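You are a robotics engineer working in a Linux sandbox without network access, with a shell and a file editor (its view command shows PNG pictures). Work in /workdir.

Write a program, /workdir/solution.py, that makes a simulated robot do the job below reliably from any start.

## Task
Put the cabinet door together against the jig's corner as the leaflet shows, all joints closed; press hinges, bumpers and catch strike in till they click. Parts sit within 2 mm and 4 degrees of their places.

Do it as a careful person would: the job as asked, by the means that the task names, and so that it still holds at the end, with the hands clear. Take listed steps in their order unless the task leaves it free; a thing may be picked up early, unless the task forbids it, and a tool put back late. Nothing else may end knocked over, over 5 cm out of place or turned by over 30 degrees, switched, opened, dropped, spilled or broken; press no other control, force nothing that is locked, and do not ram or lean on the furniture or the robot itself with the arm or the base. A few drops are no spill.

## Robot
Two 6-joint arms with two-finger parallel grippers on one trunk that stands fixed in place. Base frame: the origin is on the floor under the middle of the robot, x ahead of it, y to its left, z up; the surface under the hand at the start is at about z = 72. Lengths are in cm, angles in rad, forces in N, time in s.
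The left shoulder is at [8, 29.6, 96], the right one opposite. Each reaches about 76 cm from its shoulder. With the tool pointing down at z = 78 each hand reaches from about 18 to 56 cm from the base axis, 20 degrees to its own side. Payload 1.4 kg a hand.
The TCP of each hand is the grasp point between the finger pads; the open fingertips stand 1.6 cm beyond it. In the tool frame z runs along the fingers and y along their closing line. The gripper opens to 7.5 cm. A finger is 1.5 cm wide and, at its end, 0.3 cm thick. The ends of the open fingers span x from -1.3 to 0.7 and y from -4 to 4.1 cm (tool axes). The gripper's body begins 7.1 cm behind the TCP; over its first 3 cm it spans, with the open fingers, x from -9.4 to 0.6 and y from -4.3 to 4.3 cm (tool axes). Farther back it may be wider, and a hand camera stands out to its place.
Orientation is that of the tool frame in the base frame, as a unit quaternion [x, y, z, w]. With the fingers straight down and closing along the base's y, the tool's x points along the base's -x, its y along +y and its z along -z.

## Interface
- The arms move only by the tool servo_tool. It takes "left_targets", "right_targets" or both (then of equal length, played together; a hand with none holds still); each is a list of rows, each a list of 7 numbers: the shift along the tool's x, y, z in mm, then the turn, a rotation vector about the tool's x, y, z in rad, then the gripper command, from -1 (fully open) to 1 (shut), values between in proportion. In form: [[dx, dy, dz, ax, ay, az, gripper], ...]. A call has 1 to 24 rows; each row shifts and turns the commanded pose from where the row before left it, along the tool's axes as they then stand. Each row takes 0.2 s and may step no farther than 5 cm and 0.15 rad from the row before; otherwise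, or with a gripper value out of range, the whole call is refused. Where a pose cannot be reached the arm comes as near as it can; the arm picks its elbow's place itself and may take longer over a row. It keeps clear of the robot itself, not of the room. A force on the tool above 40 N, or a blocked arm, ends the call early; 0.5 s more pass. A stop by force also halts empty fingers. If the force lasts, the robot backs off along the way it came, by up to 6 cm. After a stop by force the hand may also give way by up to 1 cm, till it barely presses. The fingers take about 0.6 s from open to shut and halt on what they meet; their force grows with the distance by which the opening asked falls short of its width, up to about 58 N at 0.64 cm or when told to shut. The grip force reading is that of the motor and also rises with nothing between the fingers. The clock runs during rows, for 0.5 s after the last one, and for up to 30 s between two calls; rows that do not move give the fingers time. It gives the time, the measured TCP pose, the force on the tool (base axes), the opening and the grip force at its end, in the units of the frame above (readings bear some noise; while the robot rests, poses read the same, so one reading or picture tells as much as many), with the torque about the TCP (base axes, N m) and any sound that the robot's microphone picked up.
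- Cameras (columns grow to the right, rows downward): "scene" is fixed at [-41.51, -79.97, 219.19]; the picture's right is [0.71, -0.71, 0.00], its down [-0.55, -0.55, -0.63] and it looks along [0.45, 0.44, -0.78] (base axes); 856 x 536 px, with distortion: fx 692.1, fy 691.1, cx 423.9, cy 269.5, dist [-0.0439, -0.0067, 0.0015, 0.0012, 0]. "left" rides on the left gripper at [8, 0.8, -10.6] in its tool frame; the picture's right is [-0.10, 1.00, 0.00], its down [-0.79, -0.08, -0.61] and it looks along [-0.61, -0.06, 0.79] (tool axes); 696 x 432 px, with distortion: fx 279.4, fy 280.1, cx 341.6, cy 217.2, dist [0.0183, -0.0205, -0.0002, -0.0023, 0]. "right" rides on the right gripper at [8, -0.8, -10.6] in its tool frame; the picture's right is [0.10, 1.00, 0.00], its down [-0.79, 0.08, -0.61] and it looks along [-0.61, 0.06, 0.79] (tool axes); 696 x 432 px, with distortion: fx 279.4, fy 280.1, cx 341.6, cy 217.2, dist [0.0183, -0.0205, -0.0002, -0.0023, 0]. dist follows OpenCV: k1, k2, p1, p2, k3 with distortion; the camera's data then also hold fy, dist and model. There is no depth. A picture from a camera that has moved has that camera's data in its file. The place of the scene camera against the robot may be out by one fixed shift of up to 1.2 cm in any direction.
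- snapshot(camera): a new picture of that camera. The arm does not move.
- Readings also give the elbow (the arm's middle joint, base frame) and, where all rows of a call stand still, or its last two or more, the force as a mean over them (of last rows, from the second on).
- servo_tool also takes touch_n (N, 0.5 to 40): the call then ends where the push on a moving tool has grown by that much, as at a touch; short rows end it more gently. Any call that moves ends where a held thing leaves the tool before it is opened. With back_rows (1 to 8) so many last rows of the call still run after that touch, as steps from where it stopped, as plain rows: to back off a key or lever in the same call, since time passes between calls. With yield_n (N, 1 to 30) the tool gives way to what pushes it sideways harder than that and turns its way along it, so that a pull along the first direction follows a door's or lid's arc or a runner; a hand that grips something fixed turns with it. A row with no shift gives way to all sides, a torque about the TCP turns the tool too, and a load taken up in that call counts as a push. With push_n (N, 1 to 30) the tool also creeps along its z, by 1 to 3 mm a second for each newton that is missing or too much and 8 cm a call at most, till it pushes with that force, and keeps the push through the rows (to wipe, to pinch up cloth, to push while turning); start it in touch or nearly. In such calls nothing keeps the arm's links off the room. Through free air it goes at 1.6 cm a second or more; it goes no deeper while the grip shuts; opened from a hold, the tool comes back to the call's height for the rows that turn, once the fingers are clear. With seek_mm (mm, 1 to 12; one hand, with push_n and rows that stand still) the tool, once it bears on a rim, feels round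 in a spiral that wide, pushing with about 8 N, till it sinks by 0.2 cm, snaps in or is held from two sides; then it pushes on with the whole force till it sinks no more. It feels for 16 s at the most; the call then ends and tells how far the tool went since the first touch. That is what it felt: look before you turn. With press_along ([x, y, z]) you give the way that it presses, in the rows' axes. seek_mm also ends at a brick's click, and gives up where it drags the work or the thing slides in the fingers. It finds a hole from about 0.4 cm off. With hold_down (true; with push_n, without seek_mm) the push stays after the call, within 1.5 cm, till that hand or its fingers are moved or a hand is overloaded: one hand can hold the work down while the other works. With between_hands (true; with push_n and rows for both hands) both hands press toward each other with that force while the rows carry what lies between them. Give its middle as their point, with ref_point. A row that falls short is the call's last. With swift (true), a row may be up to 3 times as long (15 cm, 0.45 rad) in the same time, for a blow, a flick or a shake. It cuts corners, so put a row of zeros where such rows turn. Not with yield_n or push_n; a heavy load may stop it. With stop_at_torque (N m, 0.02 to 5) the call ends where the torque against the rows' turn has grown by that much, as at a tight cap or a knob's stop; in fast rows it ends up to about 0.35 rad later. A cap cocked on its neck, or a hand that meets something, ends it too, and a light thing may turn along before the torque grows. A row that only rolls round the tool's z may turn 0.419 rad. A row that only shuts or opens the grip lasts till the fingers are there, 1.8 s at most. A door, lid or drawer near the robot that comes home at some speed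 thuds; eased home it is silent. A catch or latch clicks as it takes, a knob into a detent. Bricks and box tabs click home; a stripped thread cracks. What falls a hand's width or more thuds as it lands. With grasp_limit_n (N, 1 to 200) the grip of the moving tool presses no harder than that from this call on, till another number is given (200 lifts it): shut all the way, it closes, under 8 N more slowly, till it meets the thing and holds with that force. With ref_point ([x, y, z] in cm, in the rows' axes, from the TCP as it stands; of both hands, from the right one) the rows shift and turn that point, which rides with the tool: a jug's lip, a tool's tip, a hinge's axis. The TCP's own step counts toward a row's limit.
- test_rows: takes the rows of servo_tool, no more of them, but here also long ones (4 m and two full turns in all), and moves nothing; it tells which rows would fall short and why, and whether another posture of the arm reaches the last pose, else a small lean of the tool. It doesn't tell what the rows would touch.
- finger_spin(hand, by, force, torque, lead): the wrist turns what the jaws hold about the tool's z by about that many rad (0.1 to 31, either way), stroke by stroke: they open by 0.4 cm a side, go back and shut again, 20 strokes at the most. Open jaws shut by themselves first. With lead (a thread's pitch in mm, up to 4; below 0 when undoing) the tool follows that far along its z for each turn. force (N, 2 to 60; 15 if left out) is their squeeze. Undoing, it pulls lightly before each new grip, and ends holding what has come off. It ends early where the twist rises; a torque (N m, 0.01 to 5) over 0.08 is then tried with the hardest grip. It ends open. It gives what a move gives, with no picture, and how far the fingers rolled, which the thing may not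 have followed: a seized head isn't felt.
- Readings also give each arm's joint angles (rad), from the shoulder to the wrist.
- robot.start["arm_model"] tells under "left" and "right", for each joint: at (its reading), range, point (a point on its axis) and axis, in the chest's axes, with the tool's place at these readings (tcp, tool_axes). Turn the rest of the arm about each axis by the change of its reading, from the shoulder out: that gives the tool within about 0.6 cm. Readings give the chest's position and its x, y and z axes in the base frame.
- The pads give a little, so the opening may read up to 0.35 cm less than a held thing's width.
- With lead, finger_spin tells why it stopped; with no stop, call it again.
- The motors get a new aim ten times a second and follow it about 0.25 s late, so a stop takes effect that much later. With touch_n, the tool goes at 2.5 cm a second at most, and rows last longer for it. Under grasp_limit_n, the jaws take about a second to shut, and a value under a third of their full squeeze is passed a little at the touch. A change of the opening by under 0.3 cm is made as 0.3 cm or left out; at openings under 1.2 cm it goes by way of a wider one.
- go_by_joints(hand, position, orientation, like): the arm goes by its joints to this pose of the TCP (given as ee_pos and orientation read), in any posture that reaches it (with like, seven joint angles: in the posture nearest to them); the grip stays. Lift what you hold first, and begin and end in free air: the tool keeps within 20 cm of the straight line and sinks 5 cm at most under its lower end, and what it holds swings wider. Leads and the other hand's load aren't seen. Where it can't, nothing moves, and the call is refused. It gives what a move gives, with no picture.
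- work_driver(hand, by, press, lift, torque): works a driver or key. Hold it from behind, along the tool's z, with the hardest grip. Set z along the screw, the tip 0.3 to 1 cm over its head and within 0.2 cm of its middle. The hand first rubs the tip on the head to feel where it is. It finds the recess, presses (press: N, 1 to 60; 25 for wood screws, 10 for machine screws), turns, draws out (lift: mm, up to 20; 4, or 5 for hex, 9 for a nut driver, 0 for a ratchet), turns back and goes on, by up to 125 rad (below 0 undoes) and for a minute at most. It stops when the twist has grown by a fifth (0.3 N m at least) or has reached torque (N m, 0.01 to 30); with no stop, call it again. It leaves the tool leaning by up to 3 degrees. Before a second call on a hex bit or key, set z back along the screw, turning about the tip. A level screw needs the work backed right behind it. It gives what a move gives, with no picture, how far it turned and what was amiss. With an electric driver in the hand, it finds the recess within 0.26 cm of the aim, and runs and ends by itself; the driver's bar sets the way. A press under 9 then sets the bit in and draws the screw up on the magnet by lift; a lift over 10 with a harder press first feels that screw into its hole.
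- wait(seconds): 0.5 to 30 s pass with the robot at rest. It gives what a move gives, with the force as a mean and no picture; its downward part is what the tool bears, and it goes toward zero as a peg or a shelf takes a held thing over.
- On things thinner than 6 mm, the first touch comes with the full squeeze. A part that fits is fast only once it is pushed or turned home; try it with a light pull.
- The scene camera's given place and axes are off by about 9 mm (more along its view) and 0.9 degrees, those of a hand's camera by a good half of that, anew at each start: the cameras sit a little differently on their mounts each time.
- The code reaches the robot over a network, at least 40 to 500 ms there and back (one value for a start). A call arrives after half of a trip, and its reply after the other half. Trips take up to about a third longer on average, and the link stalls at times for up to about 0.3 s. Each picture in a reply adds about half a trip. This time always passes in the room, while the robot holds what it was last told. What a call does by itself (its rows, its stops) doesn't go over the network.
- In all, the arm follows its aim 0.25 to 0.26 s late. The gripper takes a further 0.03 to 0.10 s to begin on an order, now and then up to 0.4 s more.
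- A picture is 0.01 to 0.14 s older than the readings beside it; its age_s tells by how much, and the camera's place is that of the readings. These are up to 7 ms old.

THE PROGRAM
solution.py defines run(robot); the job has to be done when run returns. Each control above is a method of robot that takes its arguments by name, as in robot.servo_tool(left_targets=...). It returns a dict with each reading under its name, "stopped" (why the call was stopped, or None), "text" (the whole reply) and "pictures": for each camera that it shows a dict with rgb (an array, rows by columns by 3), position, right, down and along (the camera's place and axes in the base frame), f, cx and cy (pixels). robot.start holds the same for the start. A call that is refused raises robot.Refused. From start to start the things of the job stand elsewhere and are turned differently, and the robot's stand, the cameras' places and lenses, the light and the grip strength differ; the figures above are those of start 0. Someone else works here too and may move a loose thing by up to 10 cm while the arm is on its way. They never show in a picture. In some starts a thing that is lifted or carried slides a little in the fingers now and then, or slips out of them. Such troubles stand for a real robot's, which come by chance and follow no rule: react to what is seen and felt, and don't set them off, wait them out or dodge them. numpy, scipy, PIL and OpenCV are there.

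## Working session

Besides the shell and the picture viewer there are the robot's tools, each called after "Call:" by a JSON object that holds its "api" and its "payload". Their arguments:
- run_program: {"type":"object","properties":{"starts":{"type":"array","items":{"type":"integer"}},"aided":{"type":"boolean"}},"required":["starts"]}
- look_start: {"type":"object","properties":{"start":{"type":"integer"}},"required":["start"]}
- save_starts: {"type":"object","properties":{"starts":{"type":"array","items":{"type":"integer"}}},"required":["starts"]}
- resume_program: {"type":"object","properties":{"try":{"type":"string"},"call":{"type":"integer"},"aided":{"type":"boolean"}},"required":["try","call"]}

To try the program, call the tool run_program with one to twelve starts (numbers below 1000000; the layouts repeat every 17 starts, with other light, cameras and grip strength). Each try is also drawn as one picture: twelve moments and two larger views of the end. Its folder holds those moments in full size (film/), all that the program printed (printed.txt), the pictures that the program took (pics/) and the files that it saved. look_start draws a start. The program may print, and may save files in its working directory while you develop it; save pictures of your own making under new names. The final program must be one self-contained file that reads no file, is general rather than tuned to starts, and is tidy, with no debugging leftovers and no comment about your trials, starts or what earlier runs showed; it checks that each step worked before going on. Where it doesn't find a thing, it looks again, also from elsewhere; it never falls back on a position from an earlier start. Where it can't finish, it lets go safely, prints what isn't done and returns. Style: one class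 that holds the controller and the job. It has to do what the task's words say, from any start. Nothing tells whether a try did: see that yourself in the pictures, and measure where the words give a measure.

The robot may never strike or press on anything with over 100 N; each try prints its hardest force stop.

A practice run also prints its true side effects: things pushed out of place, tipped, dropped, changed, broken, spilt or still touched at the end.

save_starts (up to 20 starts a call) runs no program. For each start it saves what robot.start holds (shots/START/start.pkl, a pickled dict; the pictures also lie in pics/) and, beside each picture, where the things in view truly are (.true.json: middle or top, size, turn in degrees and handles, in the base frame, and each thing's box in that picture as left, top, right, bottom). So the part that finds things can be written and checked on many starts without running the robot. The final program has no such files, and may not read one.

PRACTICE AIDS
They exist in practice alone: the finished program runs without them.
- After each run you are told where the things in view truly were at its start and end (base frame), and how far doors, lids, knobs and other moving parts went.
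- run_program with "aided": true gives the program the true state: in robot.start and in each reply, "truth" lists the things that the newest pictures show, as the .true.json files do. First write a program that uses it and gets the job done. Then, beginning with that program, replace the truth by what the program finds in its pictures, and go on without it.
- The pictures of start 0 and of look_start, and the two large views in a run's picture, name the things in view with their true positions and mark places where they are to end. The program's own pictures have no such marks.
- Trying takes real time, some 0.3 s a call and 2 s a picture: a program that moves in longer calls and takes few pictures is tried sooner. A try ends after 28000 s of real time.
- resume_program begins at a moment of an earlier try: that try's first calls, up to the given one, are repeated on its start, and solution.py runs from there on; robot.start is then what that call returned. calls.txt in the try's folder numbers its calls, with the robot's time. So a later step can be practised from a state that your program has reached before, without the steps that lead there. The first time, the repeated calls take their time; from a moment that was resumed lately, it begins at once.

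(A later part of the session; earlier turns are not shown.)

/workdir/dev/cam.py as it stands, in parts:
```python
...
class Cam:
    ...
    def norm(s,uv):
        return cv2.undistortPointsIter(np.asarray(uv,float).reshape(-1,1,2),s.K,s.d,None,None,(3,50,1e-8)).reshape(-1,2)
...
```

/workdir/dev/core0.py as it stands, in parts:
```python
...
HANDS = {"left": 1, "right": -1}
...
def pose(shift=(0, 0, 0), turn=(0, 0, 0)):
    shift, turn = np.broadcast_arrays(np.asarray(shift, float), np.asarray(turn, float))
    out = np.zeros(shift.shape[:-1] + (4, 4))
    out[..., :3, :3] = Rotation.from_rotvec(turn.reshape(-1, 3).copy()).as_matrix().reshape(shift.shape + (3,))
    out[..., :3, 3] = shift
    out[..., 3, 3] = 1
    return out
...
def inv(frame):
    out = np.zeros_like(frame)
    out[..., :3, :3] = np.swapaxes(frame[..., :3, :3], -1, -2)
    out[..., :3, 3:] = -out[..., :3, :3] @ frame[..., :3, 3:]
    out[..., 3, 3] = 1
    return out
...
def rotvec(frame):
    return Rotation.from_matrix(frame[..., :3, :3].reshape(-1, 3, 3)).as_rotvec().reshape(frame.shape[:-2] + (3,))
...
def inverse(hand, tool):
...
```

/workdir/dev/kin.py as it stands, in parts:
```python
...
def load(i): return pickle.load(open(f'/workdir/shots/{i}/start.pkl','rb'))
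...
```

Call:
{"api": "run_program", "payload": {"starts": [0,1,2,3,4,5,6,7,8,9,10,11]}}

```text
start 0: the program ran to its end; ended at 67 s after 51 calls; force stops 0; side effects: none; picture: runs/007_start0/film.png
truly, at the start (base frame, cm): hinge stile middle [38.8, 39.3, 72.9], turned 3.0 degrees; catch stile middle [31.5, 28.3, 72.9], turned 0.0 degrees; door rail middle [28.1, 50.5, 72.9], turned -85.0 degrees; door rail middle [45.5, 49.9, 72.9], turned -103.0 degrees; door plank middle [28.6, -12.9, 73.2], turned -4.0 degrees; door plank middle [30.5, -19.7, 73.2], turned 0.0 degrees; door plank middle [31.7, -27.5, 73.2], turned 4.0 degrees; cup hinge middle [29.9, -36.6, 73.1], turned -143.0 degrees; cup hinge middle [61.8, -20.2, 73.1], turned 139.0 degrees; press-in bumper middle [47.2, -26.2, 72.7], turned 37.0 degrees; catch strike middle [50.4, -36.7, 72.9], turned -87.0 degrees; press-in bumper middle [46.3, -13.2, 72.7], turned 46.0 degrees; cabinet leg middle [45.2, -46.2, 75.7], turned -90.0 degrees; leg socket middle [36.5, -48.5, 74.0], turned -82.0 degrees; cabinet leg middle [45.2, -52.6, 75.7], turned -90.0 degrees; cabinet leg middle [45.2, -39.8, 75.7], turned -90.0 degrees
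truly, at the end (base frame, cm): hinge stile middle [38.8, 39.3, 72.9], turned 3.0 degrees; catch stile middle [31.5, 28.3, 72.9], turned 0.0 degrees; door rail middle [28.1, 50.5, 72.9], turned -85.0 degrees; door rail middle [45.5, 49.9, 72.9], turned -103.0 degrees; door plank middle [28.6, -12.9, 73.2], turned -4.0 degrees; door plank middle [30.5, -19.7, 73.2], turned 0.0 degrees; door plank middle [31.7, -27.5, 73.2], turned 4.0 degrees; cup hinge middle [29.9, -36.6, 73.1], turned -143.0 degrees; cup hinge middle [61.8, -20.2, 73.1], turned 139.0 degrees; press-in bumper middle [47.2, -26.2, 72.7], turned 37.0 degrees; catch strike middle [50.4, -36.7, 72.9], turned -87.0 degrees; press-in bumper middle [46.3, -13.2, 72.7], turned 46.0 degrees; cabinet leg middle [45.2, -39.8, 75.7], turned -90.0 degrees; door leaflet middle [58.4, 12.5, 85.3], turned -90.0 degrees; cabinet leg middle [45.2, -46.2, 75.7], turned -90.0 degrees; leg socket middle [36.5, -48.5, 74.0], turned -82.0 degrees
real 1995.783349275589 167.39165449142456

start 1: the program ran to its end; ended at 72 s after 51 calls; force stops 0; side effects: none; picture: runs/007_start1/film.png
truly, at the start (base frame, cm): hinge stile middle [51.3, 36.0, 72.9], turned -2.0 degrees; catch stile middle [42.4, 25.1, 72.9], turned 1.0 degrees; door rail middle [35.7, 44.1, 72.9], turned -91.0 degrees; door rail middle [57.6, 45.2, 72.9], turned -79.0 degrees; door plank middle [40.5, -17.2, 73.2], turned 0.0 degrees; door plank middle [40.5, -24.7, 73.2], turned 0.0 degrees; door plank middle [37.6, -36.2, 72.8], turned -1.0 degrees; cup hinge middle [53.7, -20.7, 75.9], turned -89.0 degrees; cup hinge middle [54.9, -33.9, 73.1], turned -153.0 degrees; press-in bumper middle [51.3, 1.3, 73.3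], turned 81.0 degrees; catch strike middle [72.1, -31.2, 72.9], turned -58.0 degrees; press-in bumper middle [49.5, -44.7, 72.7], turned 82.0 degrees; leg socket middle [37.5, -53.5, 74.0], turned -97.0 degrees; leg socket middle [46.5, -53.5, 74.0], turned -82.0 degrees; leg socket middle [37.5, -62.5, 74.0], turned -85.0 degrees; cabinet leg middle [55.2, -44.8, 75.7], turned -90.0 degrees
truly, at the end (base frame, cm): hinge stile middle [51.3, 36.0, 72.9], turned -2.0 degrees; catch stile middle [42.4, 25.1, 72.9], turned 1.0 degrees; door rail middle [35.7, 44.1, 72.9], turned -91.0 degrees; door rail middle [57.6, 45.2, 72.9], turned -79.0 degrees; door plank middle [40.5, -17.2, 73.2], turned 0.0 degrees; door plank middle [40.5, -24.7, 73.2], turned 0.0 degrees; door plank middle [37.6, -36.2, 72.8], turned -1.0 degrees; cup hinge middle [53.7, -20.7, 75.9], turned -89.0 degrees; cup hinge middle [54.9, -33.9, 73.1], turned -153.0 degrees; press-in bumper middle [51.3, 1.3, 73.3], turned 81.0 degrees; catch strike middle [72.1, -31.2, 72.9], turned -58.0 degrees; press-in bumper middle [49.5, -44.7, 72.7], turned 82.0 degrees; door leaflet middle [68.4, 7.5, 85.3], turned -90.0 degrees; cabinet leg middle [55.2, -44.8, 75.7], turned -90.0 degrees; leg socket middle [37.5, -53.5, 74.0], turned -97.0 degrees; cabinet leg middle [55.2, -51.2, 75.7], turned -90.0 degrees
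real 2063.068141222 159.8658745288849

start 2: the program ran to its end; ended at 53 s after 51 calls; force stops 0; side effects: none; picture: runs/007_start2/film.png
truly, at the start (base frame, cm): hinge stile middle [42.9, 35.7, 72.9], turned 2.0 degrees; catch stile middle [43.4, 27.8, 72.9], turned -1.0 degrees; door rail middle [35.1, 45.3, 72.9], turned -87.0 degrees; door rail middle [65.5, 42.3, 72.9], turned -124.0 degrees; door plank middle [38.8, -16.7, 73.2], turned 6.0 degrees; door plank middle [38.3, -24.7, 73.2], turned -2.0 degrees; door plank middle [41.3, -31.6, 73.2], turned 0.0 degrees; cup hinge middle [56.0, -22.8, 73.1], turned -28.0 degrees; cup hinge middle [46.8, -39.9, 73.1], turned -79.0 degrees; press-in bumper middle [73.9, -20.6, 72.7], turned 70.0 degrees; catch strike middle [54.2, 2.8, 73.5], turned -102.0 degrees; press-in bumper middle [49.9, -8.3, 73.3], turned -131.0 degrees; leg socket middle [37.5, -53.5, 74.0], turned -97.0 degrees; leg socket middle [46.5, -53.5, 74.0], turned -82.0 degrees; leg socket middle [37.5, -62.5, 74.0], turned -85.0 degrees; cabinet leg middle [55.2, -44.8, 75.7], turned -90.0 degrees
truly, at the end (base frame, cm): hinge stile middle [42.9, 35.7, 72.9], turned 2.0 degrees; catch stile middle [43.4, 27.8, 72.9], turned -1.0 degrees; door rail middle [35.1, 45.3, 72.9], turned -87.0 degrees; door rail middle [65.5, 42.3, 72.9], turned -124.0 degrees; door plank middle [38.8, -16.7, 73.2], turned 6.0 degrees; door plank middle [38.3, -24.7, 73.2], turned -2.0 degrees; door plank middle [41.3, -31.6, 73.2], turned 0.0 degrees; cup hinge middle [56.0, -22.8, 73.1], turned -28.0 degrees; cup hinge middle [46.8, -39.9, 73.1], turned -79.0 degrees; press-in bumper middle [73.9, -20.6, 72.7],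 turned 70.0 degrees; catch strike middle [54.2, 2.8, 73.5], turned -102.0 degrees; press-in bumper middle [49.9, -8.3, 73.3], turned -131.0 degrees; door leaflet middle [68.4, 7.5, 85.3], turned -90.0 degrees; cabinet leg middle [55.2, -44.8, 75.7], turned -90.0 degrees; cabinet leg middle [55.2, -51.2, 75.7], turned -90.0 degrees; leg socket middle [37.5, -53.5, 74.0], turned -97.0 degrees
real 2031.7077836990356 141.3891842365265

start 3: the program ran to its end; ended at 54 s after 51 calls; force stops 0; side effects: none; picture: runs/007_start3/film.png
truly, at the start (base frame, cm): hinge stile middle [52.5, 35.6, 72.9], turned 2.0 degrees; catch stile middle [47.9, 26.5, 72.9], turned 3.0 degrees; door rail middle [43.9, 45.6, 72.9], turned -95.0 degrees; door rail middle [63.2, 44.6, 72.9], turned -104.0 degrees; door plank middle [52.4, -17.3, 73.2], turned -4.0 degrees; door plank middle [47.7, -24.5, 73.2], turned 1.0 degrees; door plank middle [44.1, -31.8, 73.2], turned -1.0 degrees; cup hinge middle [75.8, -37.7, 73.1], turned -41.0 degrees; cup hinge middle [50.2, -40.2, 73.1], turned -87.0 degrees; press-in bumper middle [47.6, -3.1, 73.3], turned 150.0 degrees; catch strike middle [74.0, -23.3, 72.9], turned -67.0 degrees; press-in bumper middle [59.4, -35.9, 72.7], turned 161.0 degrees; leg socket middle [42.5, -53.5, 74.0], turned -97.0 degrees; leg socket middle [51.5, -53.5, 74.0], turned -82.0 degrees; leg socket middle [42.5, -62.5, 74.0], turned -85.0 degrees; leg socket middle [51.5, -62.5, 74.0], turned -93.0 degrees
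truly, at the end (base frame, cm): hinge stile middle [52.5, 35.6, 72.9], turned 2.0 degrees; catch stile middle [47.9, 26.5, 72.9], turned 3.0 degrees; door rail middle [43.9, 45.6, 72.9], turned -95.0 degrees; door rail middle [63.2, 44.6, 72.9], turned -104.0 degrees; door plank middle [52.4, -17.3, 73.2], turned -4.0 degrees; door plank middle [47.7, -24.5, 73.2], turned 1.0 degrees; door plank middle [44.1, -31.8, 73.2], turned -1.0 degrees; cup hinge middle [75.8, -37.7, 73.1], turned -41.0 degrees; cup hinge middle [50.2, -40.2, 73.1], turned -87.0 degrees; press-in bumper middle [47.6, -3.1, 73.3], turned 150.0 degrees; catch strike middle [74.0, -23.3, 72.9], turned -67.0 degrees; press-in bumper middle [59.4, -35.9, 72.7], turned 161.0 degrees; cabinet leg middle [60.2, -44.8, 75.7], turned -90.0 degrees; door leaflet middle [73.4, 7.5, 85.3], turned -90.0 degrees; leg socket middle [42.5, -53.5, 74.0], turned -97.0 degrees; leg socket middle [51.5, -53.5, 74.0], turned -82.0 degrees
real 1998.4526822566986 150.37797141075134

start 4: the program ran to its end; ended at 53 s after 51 calls; force stops 0; side effects: none; picture: runs/007_start4/film.png
truly, at the start (base frame, cm): hinge stile middle [43.1, 30.7, 72.9], turned 2.0 degrees; catch stile middle [38.0, 22.1, 72.9], turned -2.0 degrees; door rail middle [33.3, 40.7, 72.9], turned -83.0 degrees; door rail middle [52.1, 40.5, 72.9], turned 106.0 degrees; door plank middle [34.8, -21.8, 73.2], turned -1.0 degrees; door plank middle [44.2, -30.1, 73.0], turned -2.0 degrees; door plank middle [34.7, -36.8, 73.2], turned 0.0 degrees; cup hinge middle [59.1, -43.4, 73.1], turned -97.0 degrees; cup hinge middle [34.6, -45.8, 73.1], turned 81.0 degrees; press-in bumper middle [68.4, -24.5, 72.7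], turned -149.0 degrees; catch strike middle [42.0, -16.1, 73.5], turned -56.0 degrees; press-in bumper middle [34.8, -9.0, 73.3], turned 141.0 degrees; leg socket middle [32.5, -58.5, 74.0], turned -97.0 degrees; leg socket middle [41.5, -58.5, 74.0], turned -82.0 degrees; cabinet leg middle [50.2, -49.8, 75.7], turned -90.0 degrees; cabinet leg middle [50.2, -56.2, 75.7], turned -90.0 degrees
truly, at the end (base frame, cm): hinge stile middle [43.1, 30.7, 72.9], turned 2.0 degrees; catch stile middle [38.0, 22.1, 72.9], turned -2.0 degrees; door rail middle [33.3, 40.7, 72.9], turned -83.0 degrees; door rail middle [52.1, 40.5, 72.9], turned 106.0 degrees; door plank middle [34.8, -21.8, 73.2], turned -1.0 degrees; door plank middle [44.2, -30.1, 73.0], turned -2.0 degrees; door plank middle [34.7, -36.8, 73.2], turned 0.0 degrees; cup hinge middle [59.1, -43.4, 73.1], turned -97.0 degrees; cup hinge middle [34.6, -45.8, 73.1], turned 81.0 degrees; press-in bumper middle [68.4, -24.5, 72.7], turned -149.0 degrees; catch strike middle [42.0, -16.1, 73.5], turned -56.0 degrees; press-in bumper middle [34.8, -9.0, 73.3], turned 141.0 degrees; door leaflet middle [63.4, 2.5, 85.3], turned -90.0 degrees; cabinet leg middle [50.2, -49.8, 75.7], turned -90.0 degrees
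real 1997.9471633434296 146.04635524749756

start 5: the program ran to its end; ended at 67 s after 51 calls; force stops 0; side effects: none; picture: runs/007_start5/film.png
truly, at the start (base frame, cm): hinge stile middle [34.5, 45.0, 72.9], turned 0.0 degrees; catch stile middle [31.2, 36.0, 72.9], turned 177.0 degrees; door rail middle [31.5, 55.8, 72.9], turned -94.0 degrees; door rail middle [50.1, 54.7, 72.9], turned 79.0 degrees; door plank middle [29.8, -7.5, 73.2], turned 4.0 degrees; door plank middle [31.9, -15.3, 73.2], turned -4.0 degrees; door plank middle [32.9, -24.9, 73.2], turned 2.0 degrees; cup hinge middle [52.6, -30.9, 73.1], turned -86.0 degrees; cup hinge middle [56.7, -16.1, 73.1], turned -161.0 degrees; press-in bumper middle [40.5, 12.1, 73.3], turned -69.0 degrees; press-in bumper middle [47.0, -16.0, 72.7], turned 165.0 degrees; cabinet leg middle [45.2, -34.8, 75.7], turned -90.0 degrees; cabinet leg middle [45.2, -41.2, 75.7], turned -90.0 degrees; leg socket middle [36.5, -43.5, 74.0], turned -82.0 degrees; cabinet leg middle [45.2, -47.6, 75.7], turned -90.0 degrees; leg socket middle [27.5, -43.5, 74.0], turned -97.0 degrees
truly, at the end (base frame, cm): hinge stile middle [34.5, 45.0, 72.9], turned 0.0 degrees; catch stile middle [31.2, 36.0, 72.9], turned 177.0 degrees; door rail middle [31.5, 55.8, 72.9], turned -94.0 degrees; door rail middle [50.1, 54.7, 72.9], turned 79.0 degrees; door plank middle [29.8, -7.5, 73.2], turned 4.0 degrees; door plank middle [31.9, -15.3, 73.2], turned -4.0 degrees; door plank middle [32.9, -24.9, 73.2], turned 2.0 degrees; cup hinge middle [52.6, -30.9, 73.1], turned -86.0 degrees; cup hinge middle [56.7, -16.1, 73.1], turned -161.0 degrees; press-in bumper middle [40.5, 12.1, 73.3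], turned -69.0 degrees; press-in bumper middle [47.0, -16.0, 72.7], turned 165.0 degrees; cabinet leg middle [45.2, -34.8, 75.7], turned -90.0 degrees; door leaflet middle [58.4, 15.7, 85.3], turned -91.0 degrees; cabinet leg middle [45.2, -41.2, 75.7], turned -90.0 degrees; leg socket middle [36.5, -43.5, 74.0], turned -82.0 degrees; leg socket middle [27.5, -43.5, 74.0], turned -97.0 degrees
real 2058.5039026737213 150.5111608505249

start 6: the program ran to its end; ended at 68 s after 51 calls; force stops 0; side effects: none; picture: runs/007_start6/film.png
truly, at the start (base frame, cm): hinge stile middle [31.1, 29.3, 72.9], turned -179.0 degrees; catch stile middle [32.2, 19.9, 72.9], turned 3.0 degrees; door rail middle [31.8, 37.9, 72.9], turned -85.0 degrees; door rail middle [53.0, 33.6, 72.9], turned -26.0 degrees; door plank middle [31.7, -22.1, 73.2], turned 7.0 degrees; door plank middle [30.0, -30.8, 73.2], turned -1.0 degrees; door plank middle [31.8, -39.5, 73.2], turned 9.0 degrees; cup hinge middle [60.3, -46.0, 73.1], turned 62.0 degrees; cup hinge middle [53.6, -43.4, 73.1], turned 157.0 degrees; press-in bumper middle [46.5, -37.9, 72.7], turned -100.0 degrees; catch strike middle [28.3, -2.2, 73.5], turned -2.0 degrees; press-in bumper middle [58.5, -22.0, 72.7], turned -6.0 degrees; door leaflet middle [58.4, 2.5, 85.3], turned -90.0 degrees; cabinet leg middle [45.2, -49.8, 75.7], turned -90.0 degrees
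truly, at the end (base frame, cm): hinge stile middle [31.1, 29.3, 72.9], turned -179.0 degrees; catch stile middle [32.2, 19.9, 72.9], turned 3.0 degrees; door rail middle [31.8, 37.9, 72.9], turned -85.0 degrees; door rail middle [53.0, 33.6, 72.9], turned -26.0 degrees; door plank middle [31.7, -22.1, 73.2], turned 7.0 degrees; door plank middle [30.0, -30.8, 73.2], turned -1.0 degrees; door plank middle [31.8, -39.5, 73.2], turned 9.0 degrees; cup hinge middle [60.3, -46.0, 73.1], turned 62.0 degrees; cup hinge middle [53.6, -43.4, 73.1], turned 157.0 degrees; press-in bumper middle [46.5, -37.9, 72.7], turned -100.0 degrees; catch strike middle [28.3, -2.2, 73.5], turned -2.0 degrees; press-in bumper middle [58.5, -22.0, 72.7], turned -6.0 degrees; door leaflet middle [58.4, 2.5, 85.3], turned -90.0 degrees; cabinet leg middle [45.2, -49.8, 75.7], turned -90.0 degrees; cabinet leg middle [45.2, -56.2, 75.7], turned -90.0 degrees
real 2060.980115175247 153.7204556465149

start 7: the program ran to its end; ended at 51 s after 51 calls; force stops 0; side effects: none; picture: runs/007_start7/film.png
truly, at the start (base frame, cm): hinge stile middle [40.6, 30.8, 72.9], turned -1.0 degrees; catch stile middle [37.5, 21.2, 72.9], turned -179.0 degrees; door rail middle [30.2, 39.6, 72.9], turned -101.0 degrees; door rail middle [54.0, 41.6, 72.9], turned -90.0 degrees; door plank middle [34.0, -21.6, 73.2], turned 4.0 degrees; door plank middle [35.8, -28.9, 73.2], turned 4.0 degrees; door plank middle [33.3, -36.6, 73.2], turned -4.0 degrees; cup hinge middle [52.1, -35.3, 73.1], turned 18.0 degrees; cup hinge middle [59.2, -45.1, 73.1], turned 178.0 degrees; press-in bumper middle [38.7, -44.2, 72.7], turned -24.0 degrees; catch strike middle [51.4, -28.1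, 72.9], turned -115.0 degrees; press-in bumper middle [65.3, -31.5, 72.7], turned -179.0 degrees; leg socket middle [32.5, -58.5, 74.0], turned -97.0 degrees; leg socket middle [41.5, -58.5, 74.0], turned -82.0 degrees; leg socket middle [32.5, -67.5, 74.0], turned -85.0 degrees; leg socket middle [41.5, -67.5, 74.0], turned -93.0 degrees
truly, at the end (base frame, cm): hinge stile middle [40.6, 30.8, 72.9], turned -1.0 degrees; catch stile middle [37.5, 21.2, 72.9], turned -179.0 degrees; door rail middle [30.2, 39.6, 72.9], turned -101.0 degrees; door rail middle [54.0, 41.6, 72.9], turned -90.0 degrees; door plank middle [34.0, -21.6, 73.2], turned 4.0 degrees; door plank middle [35.8, -28.9, 73.2], turned 4.0 degrees; door plank middle [33.3, -36.6, 73.2], turned -4.0 degrees; cup hinge middle [52.1, -35.3, 73.1], turned 18.0 degrees; cup hinge middle [59.2, -45.1, 73.1], turned 178.0 degrees; press-in bumper middle [38.7, -44.2, 72.7], turned -24.0 degrees; catch strike middle [51.4, -28.1, 72.9], turned -115.0 degrees; press-in bumper middle [65.3, -31.5, 72.7], turned -179.0 degrees; door leaflet middle [63.4, 2.5, 85.3], turned -90.0 degrees; cabinet leg middle [50.2, -49.8, 75.7], turned -90.0 degrees
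real 2030.229386806488 140.9529993534088

start 8: the program ran to its end; ended at 68 s after 51 calls; force stops 0; side effects: none; picture: runs/007_start8/film.png
truly, at the start (base frame, cm): hinge stile middle [42.2, 44.6, 72.9], turned 0.0 degrees; catch stile middle [36.5, 36.5, 72.9], turned -176.0 degrees; door rail middle [34.2, 54.7, 72.9], turned -93.0 degrees; door rail middle [50.2, 53.4, 72.9], turned -99.0 degrees; door plank middle [35.4, -7.4, 73.2], turned 7.0 degrees; door plank middle [36.2, -15.8, 73.2], turned 2.0 degrees; door plank middle [33.9, -24.5, 73.2], turned 1.0 degrees; cup hinge middle [28.9, -33.0, 73.1], turned 158.0 degrees; cup hinge middle [62.9, -22.5, 73.7], turned -109.0 degrees; press-in bumper middle [50.3, -17.3, 72.7], turned -133.0 degrees; catch strike middle [43.3, 12.2, 73.5], turned 123.0 degrees; press-in bumper middle [64.2, -12.2, 72.7], turned 43.0 degrees; leg socket middle [32.5, -43.5, 74.0], turned -97.0 degrees; leg socket middle [41.5, -43.5, 74.0], turned -82.0 degrees; leg socket middle [32.5, -52.5, 74.0], turned -85.0 degrees; leg socket middle [41.5, -52.5, 74.0], turned -93.0 degrees
truly, at the end (base frame, cm): hinge stile middle [42.2, 44.6, 72.9], turned 0.0 degrees; catch stile middle [36.5, 36.5, 72.9], turned -176.0 degrees; door rail middle [50.2, 53.4, 72.9], turned -99.0 degrees; door plank middle [35.4, -7.4, 73.2], turned 7.0 degrees; door plank middle [36.2, -15.8, 73.2], turned 2.0 degrees; door plank middle [33.9, -24.5, 73.2], turned 1.0 degrees; cup hinge middle [28.9, -33.0, 73.1], turned 158.0 degrees; cup hinge middle [62.9, -22.5, 73.7], turned -109.0 degrees; press-in bumper middle [50.3, -17.3, 72.7], turned -133.0 degrees; catch strike middle [43.3, 12.2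, 73.5], turned 123.0 degrees; press-in bumper middle [64.2, -12.2, 72.7], turned 43.0 degrees; cabinet leg middle [50.2, -34.8, 75.7], turned -90.0 degrees; door leaflet middle [63.2, 16.8, 85.3], turned -89.0 degrees; cabinet leg middle [50.2, -41.2, 75.7], turned -90.0 degrees; leg socket middle [41.5, -43.5, 74.0], turned -82.0 degrees; leg socket middle [32.5, -43.5, 74.0], turned -97.0 degrees
real 2029.0801951885223 157.7586579322815

start 9: the program ran to its end; ended at 54 s after 51 calls; force stops 0; side effects: none; picture: runs/007_start9/film.png
truly, at the start (base frame, cm): hinge stile middle [40.8, 43.7, 72.9], turned 1.0 degrees; catch stile middle [37.7, 35.6, 72.9], turned -2.0 degrees; door rail middle [33.8, 55.5, 72.9], turned -98.0 degrees; door rail middle [64.4, 51.9, 72.9], turned -78.0 degrees; door plank middle [34.4, -7.0, 73.2], turned -2.0 degrees; door plank middle [37.7, -14.6, 73.2], turned 3.0 degrees; door plank middle [36.4, -21.6, 73.2], turned -3.0 degrees; cup hinge middle [39.7, -31.4, 73.1], turned 96.0 degrees; cup hinge middle [62.6, -27.7, 73.1], turned -107.0 degrees; press-in bumper middle [47.7, 17.8, 73.3], turned -167.0 degrees; catch strike middle [67.3, -20.1, 72.9], turned -62.0 degrees; press-in bumper middle [68.1, -15.2, 72.7], turned -122.0 degrees; door leaflet middle [63.4, 17.5, 85.3], turned -90.0 degrees
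truly, at the end (base frame, cm): hinge stile middle [40.8, 43.7, 72.9], turned 1.0 degrees; catch stile middle [37.7, 35.6, 72.9], turned -2.0 degrees; door rail middle [33.8, 55.5, 72.9], turned -98.0 degrees; door rail middle [64.4, 51.9, 72.9], turned -78.0 degrees; door plank middle [34.4, -7.0, 73.2], turned -2.0 degrees; door plank middle [37.7, -14.6, 73.2], turned 3.0 degrees; door plank middle [36.4, -21.6, 73.2], turned -3.0 degrees; cup hinge middle [39.7, -31.4, 73.1], turned 96.0 degrees; cup hinge middle [62.6, -27.7, 73.1], turned -107.0 degrees; press-in bumper middle [47.7, 17.8, 73.3], turned -167.0 degrees; catch strike middle [67.3, -20.1, 72.9], turned -62.0 degrees; press-in bumper middle [68.1, -15.2, 72.7], turned -122.0 degrees; cabinet leg middle [50.2, -34.8, 75.7], turned -90.0 degrees; door leaflet middle [63.4, 17.5, 85.3], turned -90.0 degrees; cabinet leg middle [50.2, -41.2, 75.7], turned -90.0 degrees; leg socket middle [41.5, -43.5, 74.0], turned -82.0 degrees
real 2027.928544998169 142.32166075706482

start 10: the program ran to its end; ended at 51 s after 51 calls; force stops 0; side effects: none; picture: runs/007_start10/film.png
truly, at the start (base frame, cm): hinge stile middle [44.9, 49.9, 72.9], turned -2.0 degrees; catch stile middle [42.8, 40.3, 72.9], turned 1.0 degrees; door rail middle [36.5, 60.8, 72.9], turned -86.0 degrees; door rail middle [54.1, 58.0, 72.9], turned -86.0 degrees; door plank middle [38.0, -2.1, 73.2], turned 4.0 degrees; door plank middle [41.3, -10.3, 73.2], turned 0.0 degrees; door plank middle [42.1, -17.7, 73.2], turned 1.0 degrees; cup hinge middle [67.0, -14.8, 73.1], turned -151.0 degrees; cup hinge middle [47.0, -28.0, 73.1], turned -10.0 degrees; press-in bumper middle [59.9, -22.0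, 72.7], turned 166.0 degrees; catch strike middle [58.1, -8.0, 72.9], turned 46.0 degrees; press-in bumper middle [48.8, 8.5, 73.3], turned 174.0 degrees; leg socket middle [37.5, -38.5, 74.0], turned -97.0 degrees; leg socket middle [37.5, -47.5, 74.0], turned -85.0 degrees; leg socket middle [46.5, -38.5, 74.0], turned -82.0 degrees; leg socket middle [46.5, -47.5, 74.0], turned -93.0 degrees
truly, at the end (base frame, cm): hinge stile middle [44.9, 49.9, 72.9], turned -2.0 degrees; catch stile middle [42.8, 40.3, 72.9], turned 1.0 degrees; door rail middle [36.5, 60.8, 72.9], turned -86.0 degrees; door rail middle [54.1, 58.0, 72.9], turned -86.0 degrees; door plank middle [38.0, -2.1, 73.2], turned 4.0 degrees; door plank middle [41.3, -10.3, 73.2], turned 0.0 degrees; door plank middle [42.1, -17.7, 73.2], turned 1.0 degrees; cup hinge middle [67.0, -14.8, 73.1], turned -151.0 degrees; cup hinge middle [47.0, -28.0, 73.1], turned -10.0 degrees; press-in bumper middle [59.9, -22.0, 72.7], turned 166.0 degrees; catch strike middle [58.1, -8.0, 72.9], turned 46.0 degrees; press-in bumper middle [48.8, 8.5, 73.3], turned 174.0 degrees; cabinet leg middle [55.2, -29.8, 75.7], turned -90.0 degrees; leg socket middle [37.5, -38.5, 74.0], turned -97.0 degrees; leg socket middle [46.5, -38.5, 74.0], turned -82.0 degrees; cabinet leg middle [55.2, -36.2, 75.7], turned -90.0 degrees
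real 1998.225347995758 139.16000413894653

start 11: the program ran to its end; ended at 57 s after 51 calls; force stops 0; side effects: none; picture: runs/007_start11/film.png
truly, at the start (base frame, cm): hinge stile middle [39.7, 49.9, 72.9], turned 0.0 degrees; catch stile middle [33.3, 42.4, 72.9], turned 1.0 degrees; door rail middle [27.5, 59.2, 72.9], turned -91.0 degrees; door rail middle [51.5, 60.2, 72.9], turned -79.0 degrees; door plank middle [31.0, -0.7, 73.2], turned 0.0 degrees; door plank middle [29.7, -8.0, 73.2], turned 7.0 degrees; door plank middle [29.7, -21.0, 72.9], turned 6.0 degrees; cup hinge middle [52.5, -19.4, 73.1], turned 109.0 degrees; cup hinge middle [62.9, -12.1, 73.1], turned 101.0 degrees; press-in bumper middle [45.7, 20.8, 73.3], turned -127.0 degrees; catch strike middle [41.1, 26.4, 73.5], turned -163.0 degrees; press-in bumper middle [61.8, -19.8, 72.7], turned -53.0 degrees; door leaflet middle [58.4, 22.5, 85.3], turned -90.0 degrees; cabinet leg middle [45.2, -29.8, 75.7], turned -90.0 degrees
truly, at the end (base frame, cm): hinge stile middle [39.7, 49.9, 72.9], turned 0.0 degrees; catch stile middle [33.3, 42.4, 72.9], turned 1.0 degrees; door rail middle [27.5, 59.2, 72.9], turned -91.0 degrees; door rail middle [51.5, 60.2, 72.9], turned -79.0 degrees; door plank middle [31.0, -0.7, 73.2], turned 0.0 degrees; door plank middle [29.7, -8.0, 73.2], turned 7.0 degrees; door plank middle [29.7, -21.0, 72.9], turned 6.0 degrees; cup hinge middle [52.5, -19.4, 73.1], turned 109.0 degrees; cup hinge middle [62.9, -12.1, 73.1], turned 101.0 degrees; press-in bumper middle [45.7, 20.8, 73.3], turned -127.0 degrees; catch strike middle [41.1, 26.4, 73.5], turned -163.0 degrees; press-in bumper middle [61.8, -19.8,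 72.7], turned -53.0 degrees; cabinet leg middle [45.2, -29.8, 75.7], turned -90.0 degrees; door leaflet middle [58.4, 22.5, 85.3], turned -90.0 degrees; cabinet leg middle [45.2, -36.2, 75.7], turned -90.0 degrees; leg socket middle [36.5, -38.5, 74.0], turned -82.0 degrees
real 2059.8144521713257 142.27842116355896
```

```bash
cd /workdir/runs; ls; tail -n 3 */printed.txt | tail -50
```

```text
002_start1
003_start14
005_start14
005_start16
005_start26
006_start1
006_start16
007_start0
007_start1
007_start10
007_start11
007_start2
007_start3
007_start4
007_start5
007_start6
007_start7
007_start8
007_start9
==> 005_start26/printed.txt <==
[-0.11  0.02 -0.04] [-3.0, -0.2, -0.7]
[-0.13 -0.01 -0.04] [-1.1, -0.5, -0.6]
t1 1798449914.1995468 367.6862721443176

==> 006_start1/printed.txt <==
hinge 0 40 22.700000000000035
hinge 50 35 22.100000000000033
hinge -35 30 21.800000000000033

==> 006_start16/printed.txt <==
SHORT left [0.126 0.04  5.879] None  
fenceend 0 40 12.70000000000001
fenceend -50 40 12.70000000000001

==> 007_start0/printed.txt <==
real 1995.783349275589 167.39165449142456

==> 007_start1/printed.txt <==
real 2063.068141222 159.8658745288849

==> 007_start10/printed.txt <==
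real 1998.225347995758 139.16000413894653

==> 007_start11/printed.txt <==
real 2059.8144521713257 142.27842116355896

==> 007_start2/printed.txt <==
real 2031.7077836990356 141.3891842365265

==> 007_start3/printed.txt <==
real 1998.4526822566986 150.37797141075134

==> 007_start4/printed.txt <==
real 1997.9471633434296 146.04635524749756

==> 007_start5/printed.txt <==
real 2058.5039026737213 150.5111608505249

==> 007_start6/printed.txt <==
real 2060.980115175247 153.7204556465149

==> 007_start7/printed.txt <==
real 2030.229386806488 140.9529993534088

==> 007_start8/printed.txt <==
real 2029.0801951885223 157.7586579322815

==> 007_start9/printed.txt <==
real 2027.928544998169 142.32166075706482
```

```bash
cd /workdir/dev; ls ../runs/007_start0 ../runs/007_start0/pics | head -30; cat > an1.py <<'E'
from core0 import *
import pickle
np.set_printoptions(precision=3,suppress=True,linewidth=200)
def reading(r,h): return pose(r[h+'_ee_pos'],Rotation.from_quat(r[h+'_orientation']).as_rotvec())
def cpose(c): return pose(c['position'],Rotation.from_matrix(np.array([c['right'],c['down'],c['along']]).T).as_rotvec())
M={h:[] for h in HANDS}
for i in range(12):
    st,log=pickle.load(open(f'../runs/007_start{i}/calls.pkl','rb'));cm=dict(pickle.load(open(f'../runs/007_start{i}/cmds.pkl','rb')))
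    for k,h in enumerate(HANDS):
        e0=[];e1=[];d=[];qp=None;creep=[]
        for j,(n,kw,r,tag) in enumerate(log):
            if n=='wait':
                qc=inverse(h,cm[j][h]);e1.append(qc-inverse(h,reading(r,h)));e0.append(qc-inverse(h,reading(log[j-3][2],h)));d.append(np.sign(qc-qp) if qp is not None else qc*0);qp=qc
                m=inv(reading(r,h))@cpose(log[j-2+k][2]['pictures'][h]);M[h].append(np.r_[m[:3,3],m[:3,0],m[:3,2]]);creep.append(np.linalg.norm((reading(r,h)-reading(log[j-3][2],h))[:3,3]))
        e0,e1,d=map(np.array,(e0,e1,d))
        if k==1: print(i,h,'lag0',np.degrees((e0*d).mean(0)).round(2),'lag1',np.degrees((e1*d).mean(0)).round(2),'rms1',np.degrees(e1.std(0)).round(2),'creep',np.mean(creep).round(3),'dt',round(log[-1][2]['time']-log[-4][2]['time'],1))
for h in M: print(np.median(M[h],0).round(4).tolist(),np.std(M[h],0))
print(log[-1][2]['text']); print(log[-2][2])
E
python an1.py
```

```text
../runs/007_start0:
calls.pkl
calls.txt
cmds.pkl
film
film.png
pics
printed.txt
solution.py

../runs/007_start0/pics:
000_left.json
000_left.png
000_right.json
000_right.png
000_scene.json
000_scene.png
002_left.json
002_left.png
003_right.json
003_right.png
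006_left.json
006_left.png
007_right.json
007_right.png
011_left.json
011_left.png
012_right.json
012_right.png
015_left.json
0 right lag0 [ 0.18  0.09 -0.    0.07  0.32  0.24] lag1 [ 0.17  0.09 -0.02  0.07  0.32  0.25] rms1 [0.22 0.22 0.33 0.28 0.33 0.31] creep 0.013 dt 2.3
1 right lag0 [0.12 0.2  0.03 0.16 0.25 0.22] lag1 [0.1  0.2  0.03 0.13 0.25 0.21] rms1 [0.12 0.28 0.23 0.27 0.31 0.29] creep 0.02 dt 2.5
2 right lag0 [0.17 0.23 0.17 0.16 0.31 0.16] lag1 [0.16 0.22 0.17 0.13 0.31 0.16] rms1 [0.17 0.37 0.29 0.29 0.34 0.24] creep 0.015 dt 1.4
3 right lag0 [0.15 0.23 0.15 0.2  0.27 0.26] lag1 [0.15 0.23 0.14 0.16 0.3  0.28] rms1 [0.21 0.44 0.46 0.43 0.33 0.36] creep 0.011 dt 1.4
4 right lag0 [0.21 0.28 0.23 0.08 0.28 0.26] lag1 [0.21 0.27 0.23 0.09 0.28 0.25] rms1 [0.23 0.36 0.27 0.21 0.34 0.33] creep 0.012 dt 1.4
5 right lag0 [0.13 0.28 0.08 0.29 0.25 0.27] lag1 [0.14 0.26 0.11 0.25 0.26 0.29] rms1 [0.2  0.41 0.41 0.42 0.35 0.33] creep 0.012 dt 2.4
6 right lag0 [0.24 0.13 0.14 0.1  0.22 0.26] lag1 [0.22 0.12 0.13 0.04 0.23 0.26] rms1 [0.22 0.42 0.45 0.24 0.27 0.29] creep 0.036 dt 2.2
7 right lag0 [0.21 0.28 0.32 0.17 0.3  0.19] lag1 [0.2  0.29 0.31 0.17 0.3  0.19] rms1 [0.2  0.46 0.45 0.32 0.35 0.23] creep 0.016 dt 1.2
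8 right lag0 [0.19 0.24 0.13 0.22 0.23 0.16] lag1 [0.18 0.24 0.1  0.25 0.23 0.16] rms1 [0.23 0.31 0.28 0.38 0.26 0.29] creep 0.027 dt 2.4
9 right lag0 [0.23 0.15 0.09 0.09 0.22 0.19] lag1 [0.22 0.15 0.08 0.09 0.22 0.19] rms1 [0.25 0.34 0.33 0.29 0.28 0.3 ] creep 0.01 dt 1.4
10 right lag0 [0.07 0.17 0.25 0.23 0.27 0.16] lag1 [0.07 0.16 0.24 0.21 0.29 0.21] rms1 [0.17 0.39 0.48 0.47 0.34 0.31] creep 0.014 dt 1.3
11 right lag0 [0.1  0.17 0.14 0.14 0.28 0.21] lag1 [0.1  0.2  0.1  0.18 0.28 0.25] rms1 [0.13 0.28 0.22 0.29 0.31 0.3 ] creep 0.026 dt 1.6
[7.9545, 0.7147, -10.6572, -0.0977, 0.9952, 0.0, -0.6089, -0.0599, 0.791] [0.089 0.096 0.04  0.001 0.    0.001 0.001 0.001 0.001]
[7.9434, -0.7859, -10.5945, 0.0973, 0.9953, 0.0001, -0.6088, 0.0597, 0.7911] [0.035 0.032 0.02  0.001 0.    0.001 0.001 0.001 0.001]
time: 57.1
left_ee_pos: [39.97, 37.99, 85.98]
left_orientation: [0.165, 0.913, -0.168, 0.334]
left_ft_force: [0.5, 0.3, 0.3]
left_mean force: [1.32, 0.25, -0.02]
left_moment: [-0.03, 0.01, 0.01]
left_opening: 0.0
left_finger_force: 44.4
left_joint angles: [-0.468, 0.209, 0.0, 2.197, 0.332, 0.899, -0.681]
left_elbow: [12.69, 33.4, 121.8]
right_ee_pos: [39.96, -12.01, 85.86]
right_orientation: [0.166, 0.913, -0.166, 0.333]
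right_ft_force: [0.2, 1.1, 0.0]
right_mean force: [0.95, 0.8, -0.04]
right_moment: [0.05, 0.03, 0.02]
right_opening: 0.0
right_finger_force: 44.2
right_joint angles: [0.71, 0.435, 0.0, 1.868, 0.637, 2.311, 0.991]
right_elbow: [15.92, -21.41, 119.92]
chest position: [-0.01, -0.01, 96.0]
chest axes: [[1.0, 0.0, 0.0], [0.0, 1.0, 0.0], [0.0, 0.0, 1.0]]
{'stopped': None, 'text': 'taken', 'taken': '', 'pictures': {'right': {'position': array([28.03, -6.82, 88.36]), 'right': array([ 0.343,  0.904, -0.256]), 'down': array([0.263, 0.17 , 0.95 ]), 'along': array([ 0.902, -0.393, -0.179]), 'f': 279.4, 'cx': 341.6, 'cy': 217.2, 'fy': 280.1, 'dist': array([ 0.018, -0.021, -0.   , -0.002,  0.   ]), 'model': 'radial', 'age_s': 0.046}}}
```

```bash
cd /workdir/dev; cat > an2.py <<'E'
from core0 import *
import pickle
np.set_printoptions(precision=3,suppress=True,linewidth=200)
def reading(r,h): return pose(r[h+'_ee_pos'],Rotation.from_quat(r[h+'_orientation']).as_rotvec())
def cpose(c): return pose(c['position'],Rotation.from_matrix(np.array([c['right'],c['down'],c['along']]).T).as_rotvec())
def mount(h):
    s=HANDS[h];r=np.array([-.0975*s,.99524,0]);a=np.array([-.6089,-.0597*s,.7910])
    return pose([7.96,.78*s,-10.6],Rotation.from_matrix(np.array([r,np.cross(a,r),a]).T).as_rotvec())
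for k,h in enumerate(HANDS):
  A=[]
  for i in range(12):
    st,log=pickle.load(open(f'../runs/007_start{i}/calls.pkl','rb'));E=[]
    for j,(n,kw,r,tag) in enumerate(log):
        if n=='wait':
            C=cpose(log[j-2+k][2]['pictures'][h]);T=reading(r,h);N=T@mount(h);E.append(np.r_[(C-N)[:3,3],np.degrees(rotvec(C@inv(N)))])
    E=np.array(E);A.append(E)
    if i<6:print(h,i,E.mean(0),E.std(0))
  print(np.mean(A,0))
E
python an2.py
```

```text
left 0 [ 0.011  0.154  0.057  0.027 -0.076  0.042] [0.017 0.013 0.021 0.044 0.039 0.029]
left 1 [ 0.14  -0.018  0.062 -0.018  0.109  0.055] [0.021 0.031 0.022 0.047 0.049 0.053]
left 2 [-0.071 -0.089  0.051 -0.033  0.017 -0.007] [0.019 0.023 0.019 0.051 0.046 0.058]
left 3 [-0.1    0.095  0.059 -0.011  0.069 -0.005] [0.021 0.031 0.02  0.045 0.05  0.066]
left 4 [-0.09   0.053  0.046  0.07   0.054 -0.064] [0.012 0.019 0.019 0.025 0.051 0.037]
left 5 [-0.038 -0.11   0.051 -0.044  0.041 -0.028] [0.019 0.023 0.017 0.048 0.048 0.038]
[[ 0.017 -0.039  0.057  0.006  0.033  0.   ]
 [-0.009 -0.044  0.048 -0.013  0.009 -0.024]
 [ 0.012 -0.05   0.055 -0.016  0.03  -0.005]
 [ 0.014 -0.055  0.044 -0.007  0.012 -0.019]
 [-0.008 -0.043  0.057 -0.002  0.029 -0.031]
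 [-0.004 -0.039  0.054  0.023  0.02   0.002]
 [-0.006 -0.027  0.057 -0.007  0.023 -0.023]
 [ 0.006 -0.051  0.062 -0.035  0.019  0.005]
 [ 0.014 -0.036  0.046 -0.005 -0.015 -0.02 ]
 [ 0.002 -0.022  0.059  0.01   0.013 -0.011]
 [-0.013 -0.03   0.057 -0.001  0.016 -0.014]]
right 0 [-0.033  0.017 -0.01   0.03  -0.027  0.065] [0.019 0.017 0.017 0.035 0.048 0.033]
right 1 [ 0.02   0.039 -0.024 -0.047  0.065  0.021] [0.017 0.013 0.021 0.067 0.043 0.042]
right 2 [ 0.022 -0.029 -0.005 -0.05   0.006 -0.018] [0.022 0.019 0.018 0.03  0.051 0.06 ]
right 3 [-0.038 -0.015 -0.009  0.012  0.075 -0.013] [0.02  0.012 0.011 0.034 0.038 0.053]
right 4 [-0.031 -0.022  0.003  0.062  0.064 -0.058] [0.02  0.02  0.016 0.039 0.043 0.045]
right 5 [ 0.025 -0.019 -0.005 -0.074  0.018 -0.028] [0.017 0.021 0.018 0.049 0.025 0.065]
[[ 0.019  0.003 -0.016  0.005  0.022 -0.055]
 [ 0.011 -0.003 -0.     0.008  0.014 -0.043]
 [-0.001 -0.013 -0.008 -0.02   0.    -0.   ]
 [ 0.027 -0.014 -0.013 -0.036 -0.004 -0.01 ]
 [ 0.013 -0.006 -0.003  0.004  0.018  0.011]
 [ 0.013 -0.01  -0.005  0.022  0.013  0.007]
 [ 0.006  0.003 -0.005 -0.002  0.016 -0.026]
 [ 0.015 -0.025 -0.013  0.018  0.017 -0.009]
 [ 0.027 -0.001 -0.005  0.007  0.01  -0.024]
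 [ 0.016 -0.003 -0.008  0.031  0.028  0.005]
 [-0.     0.008 -0.013 -0.018  0.007 -0.026]]
```

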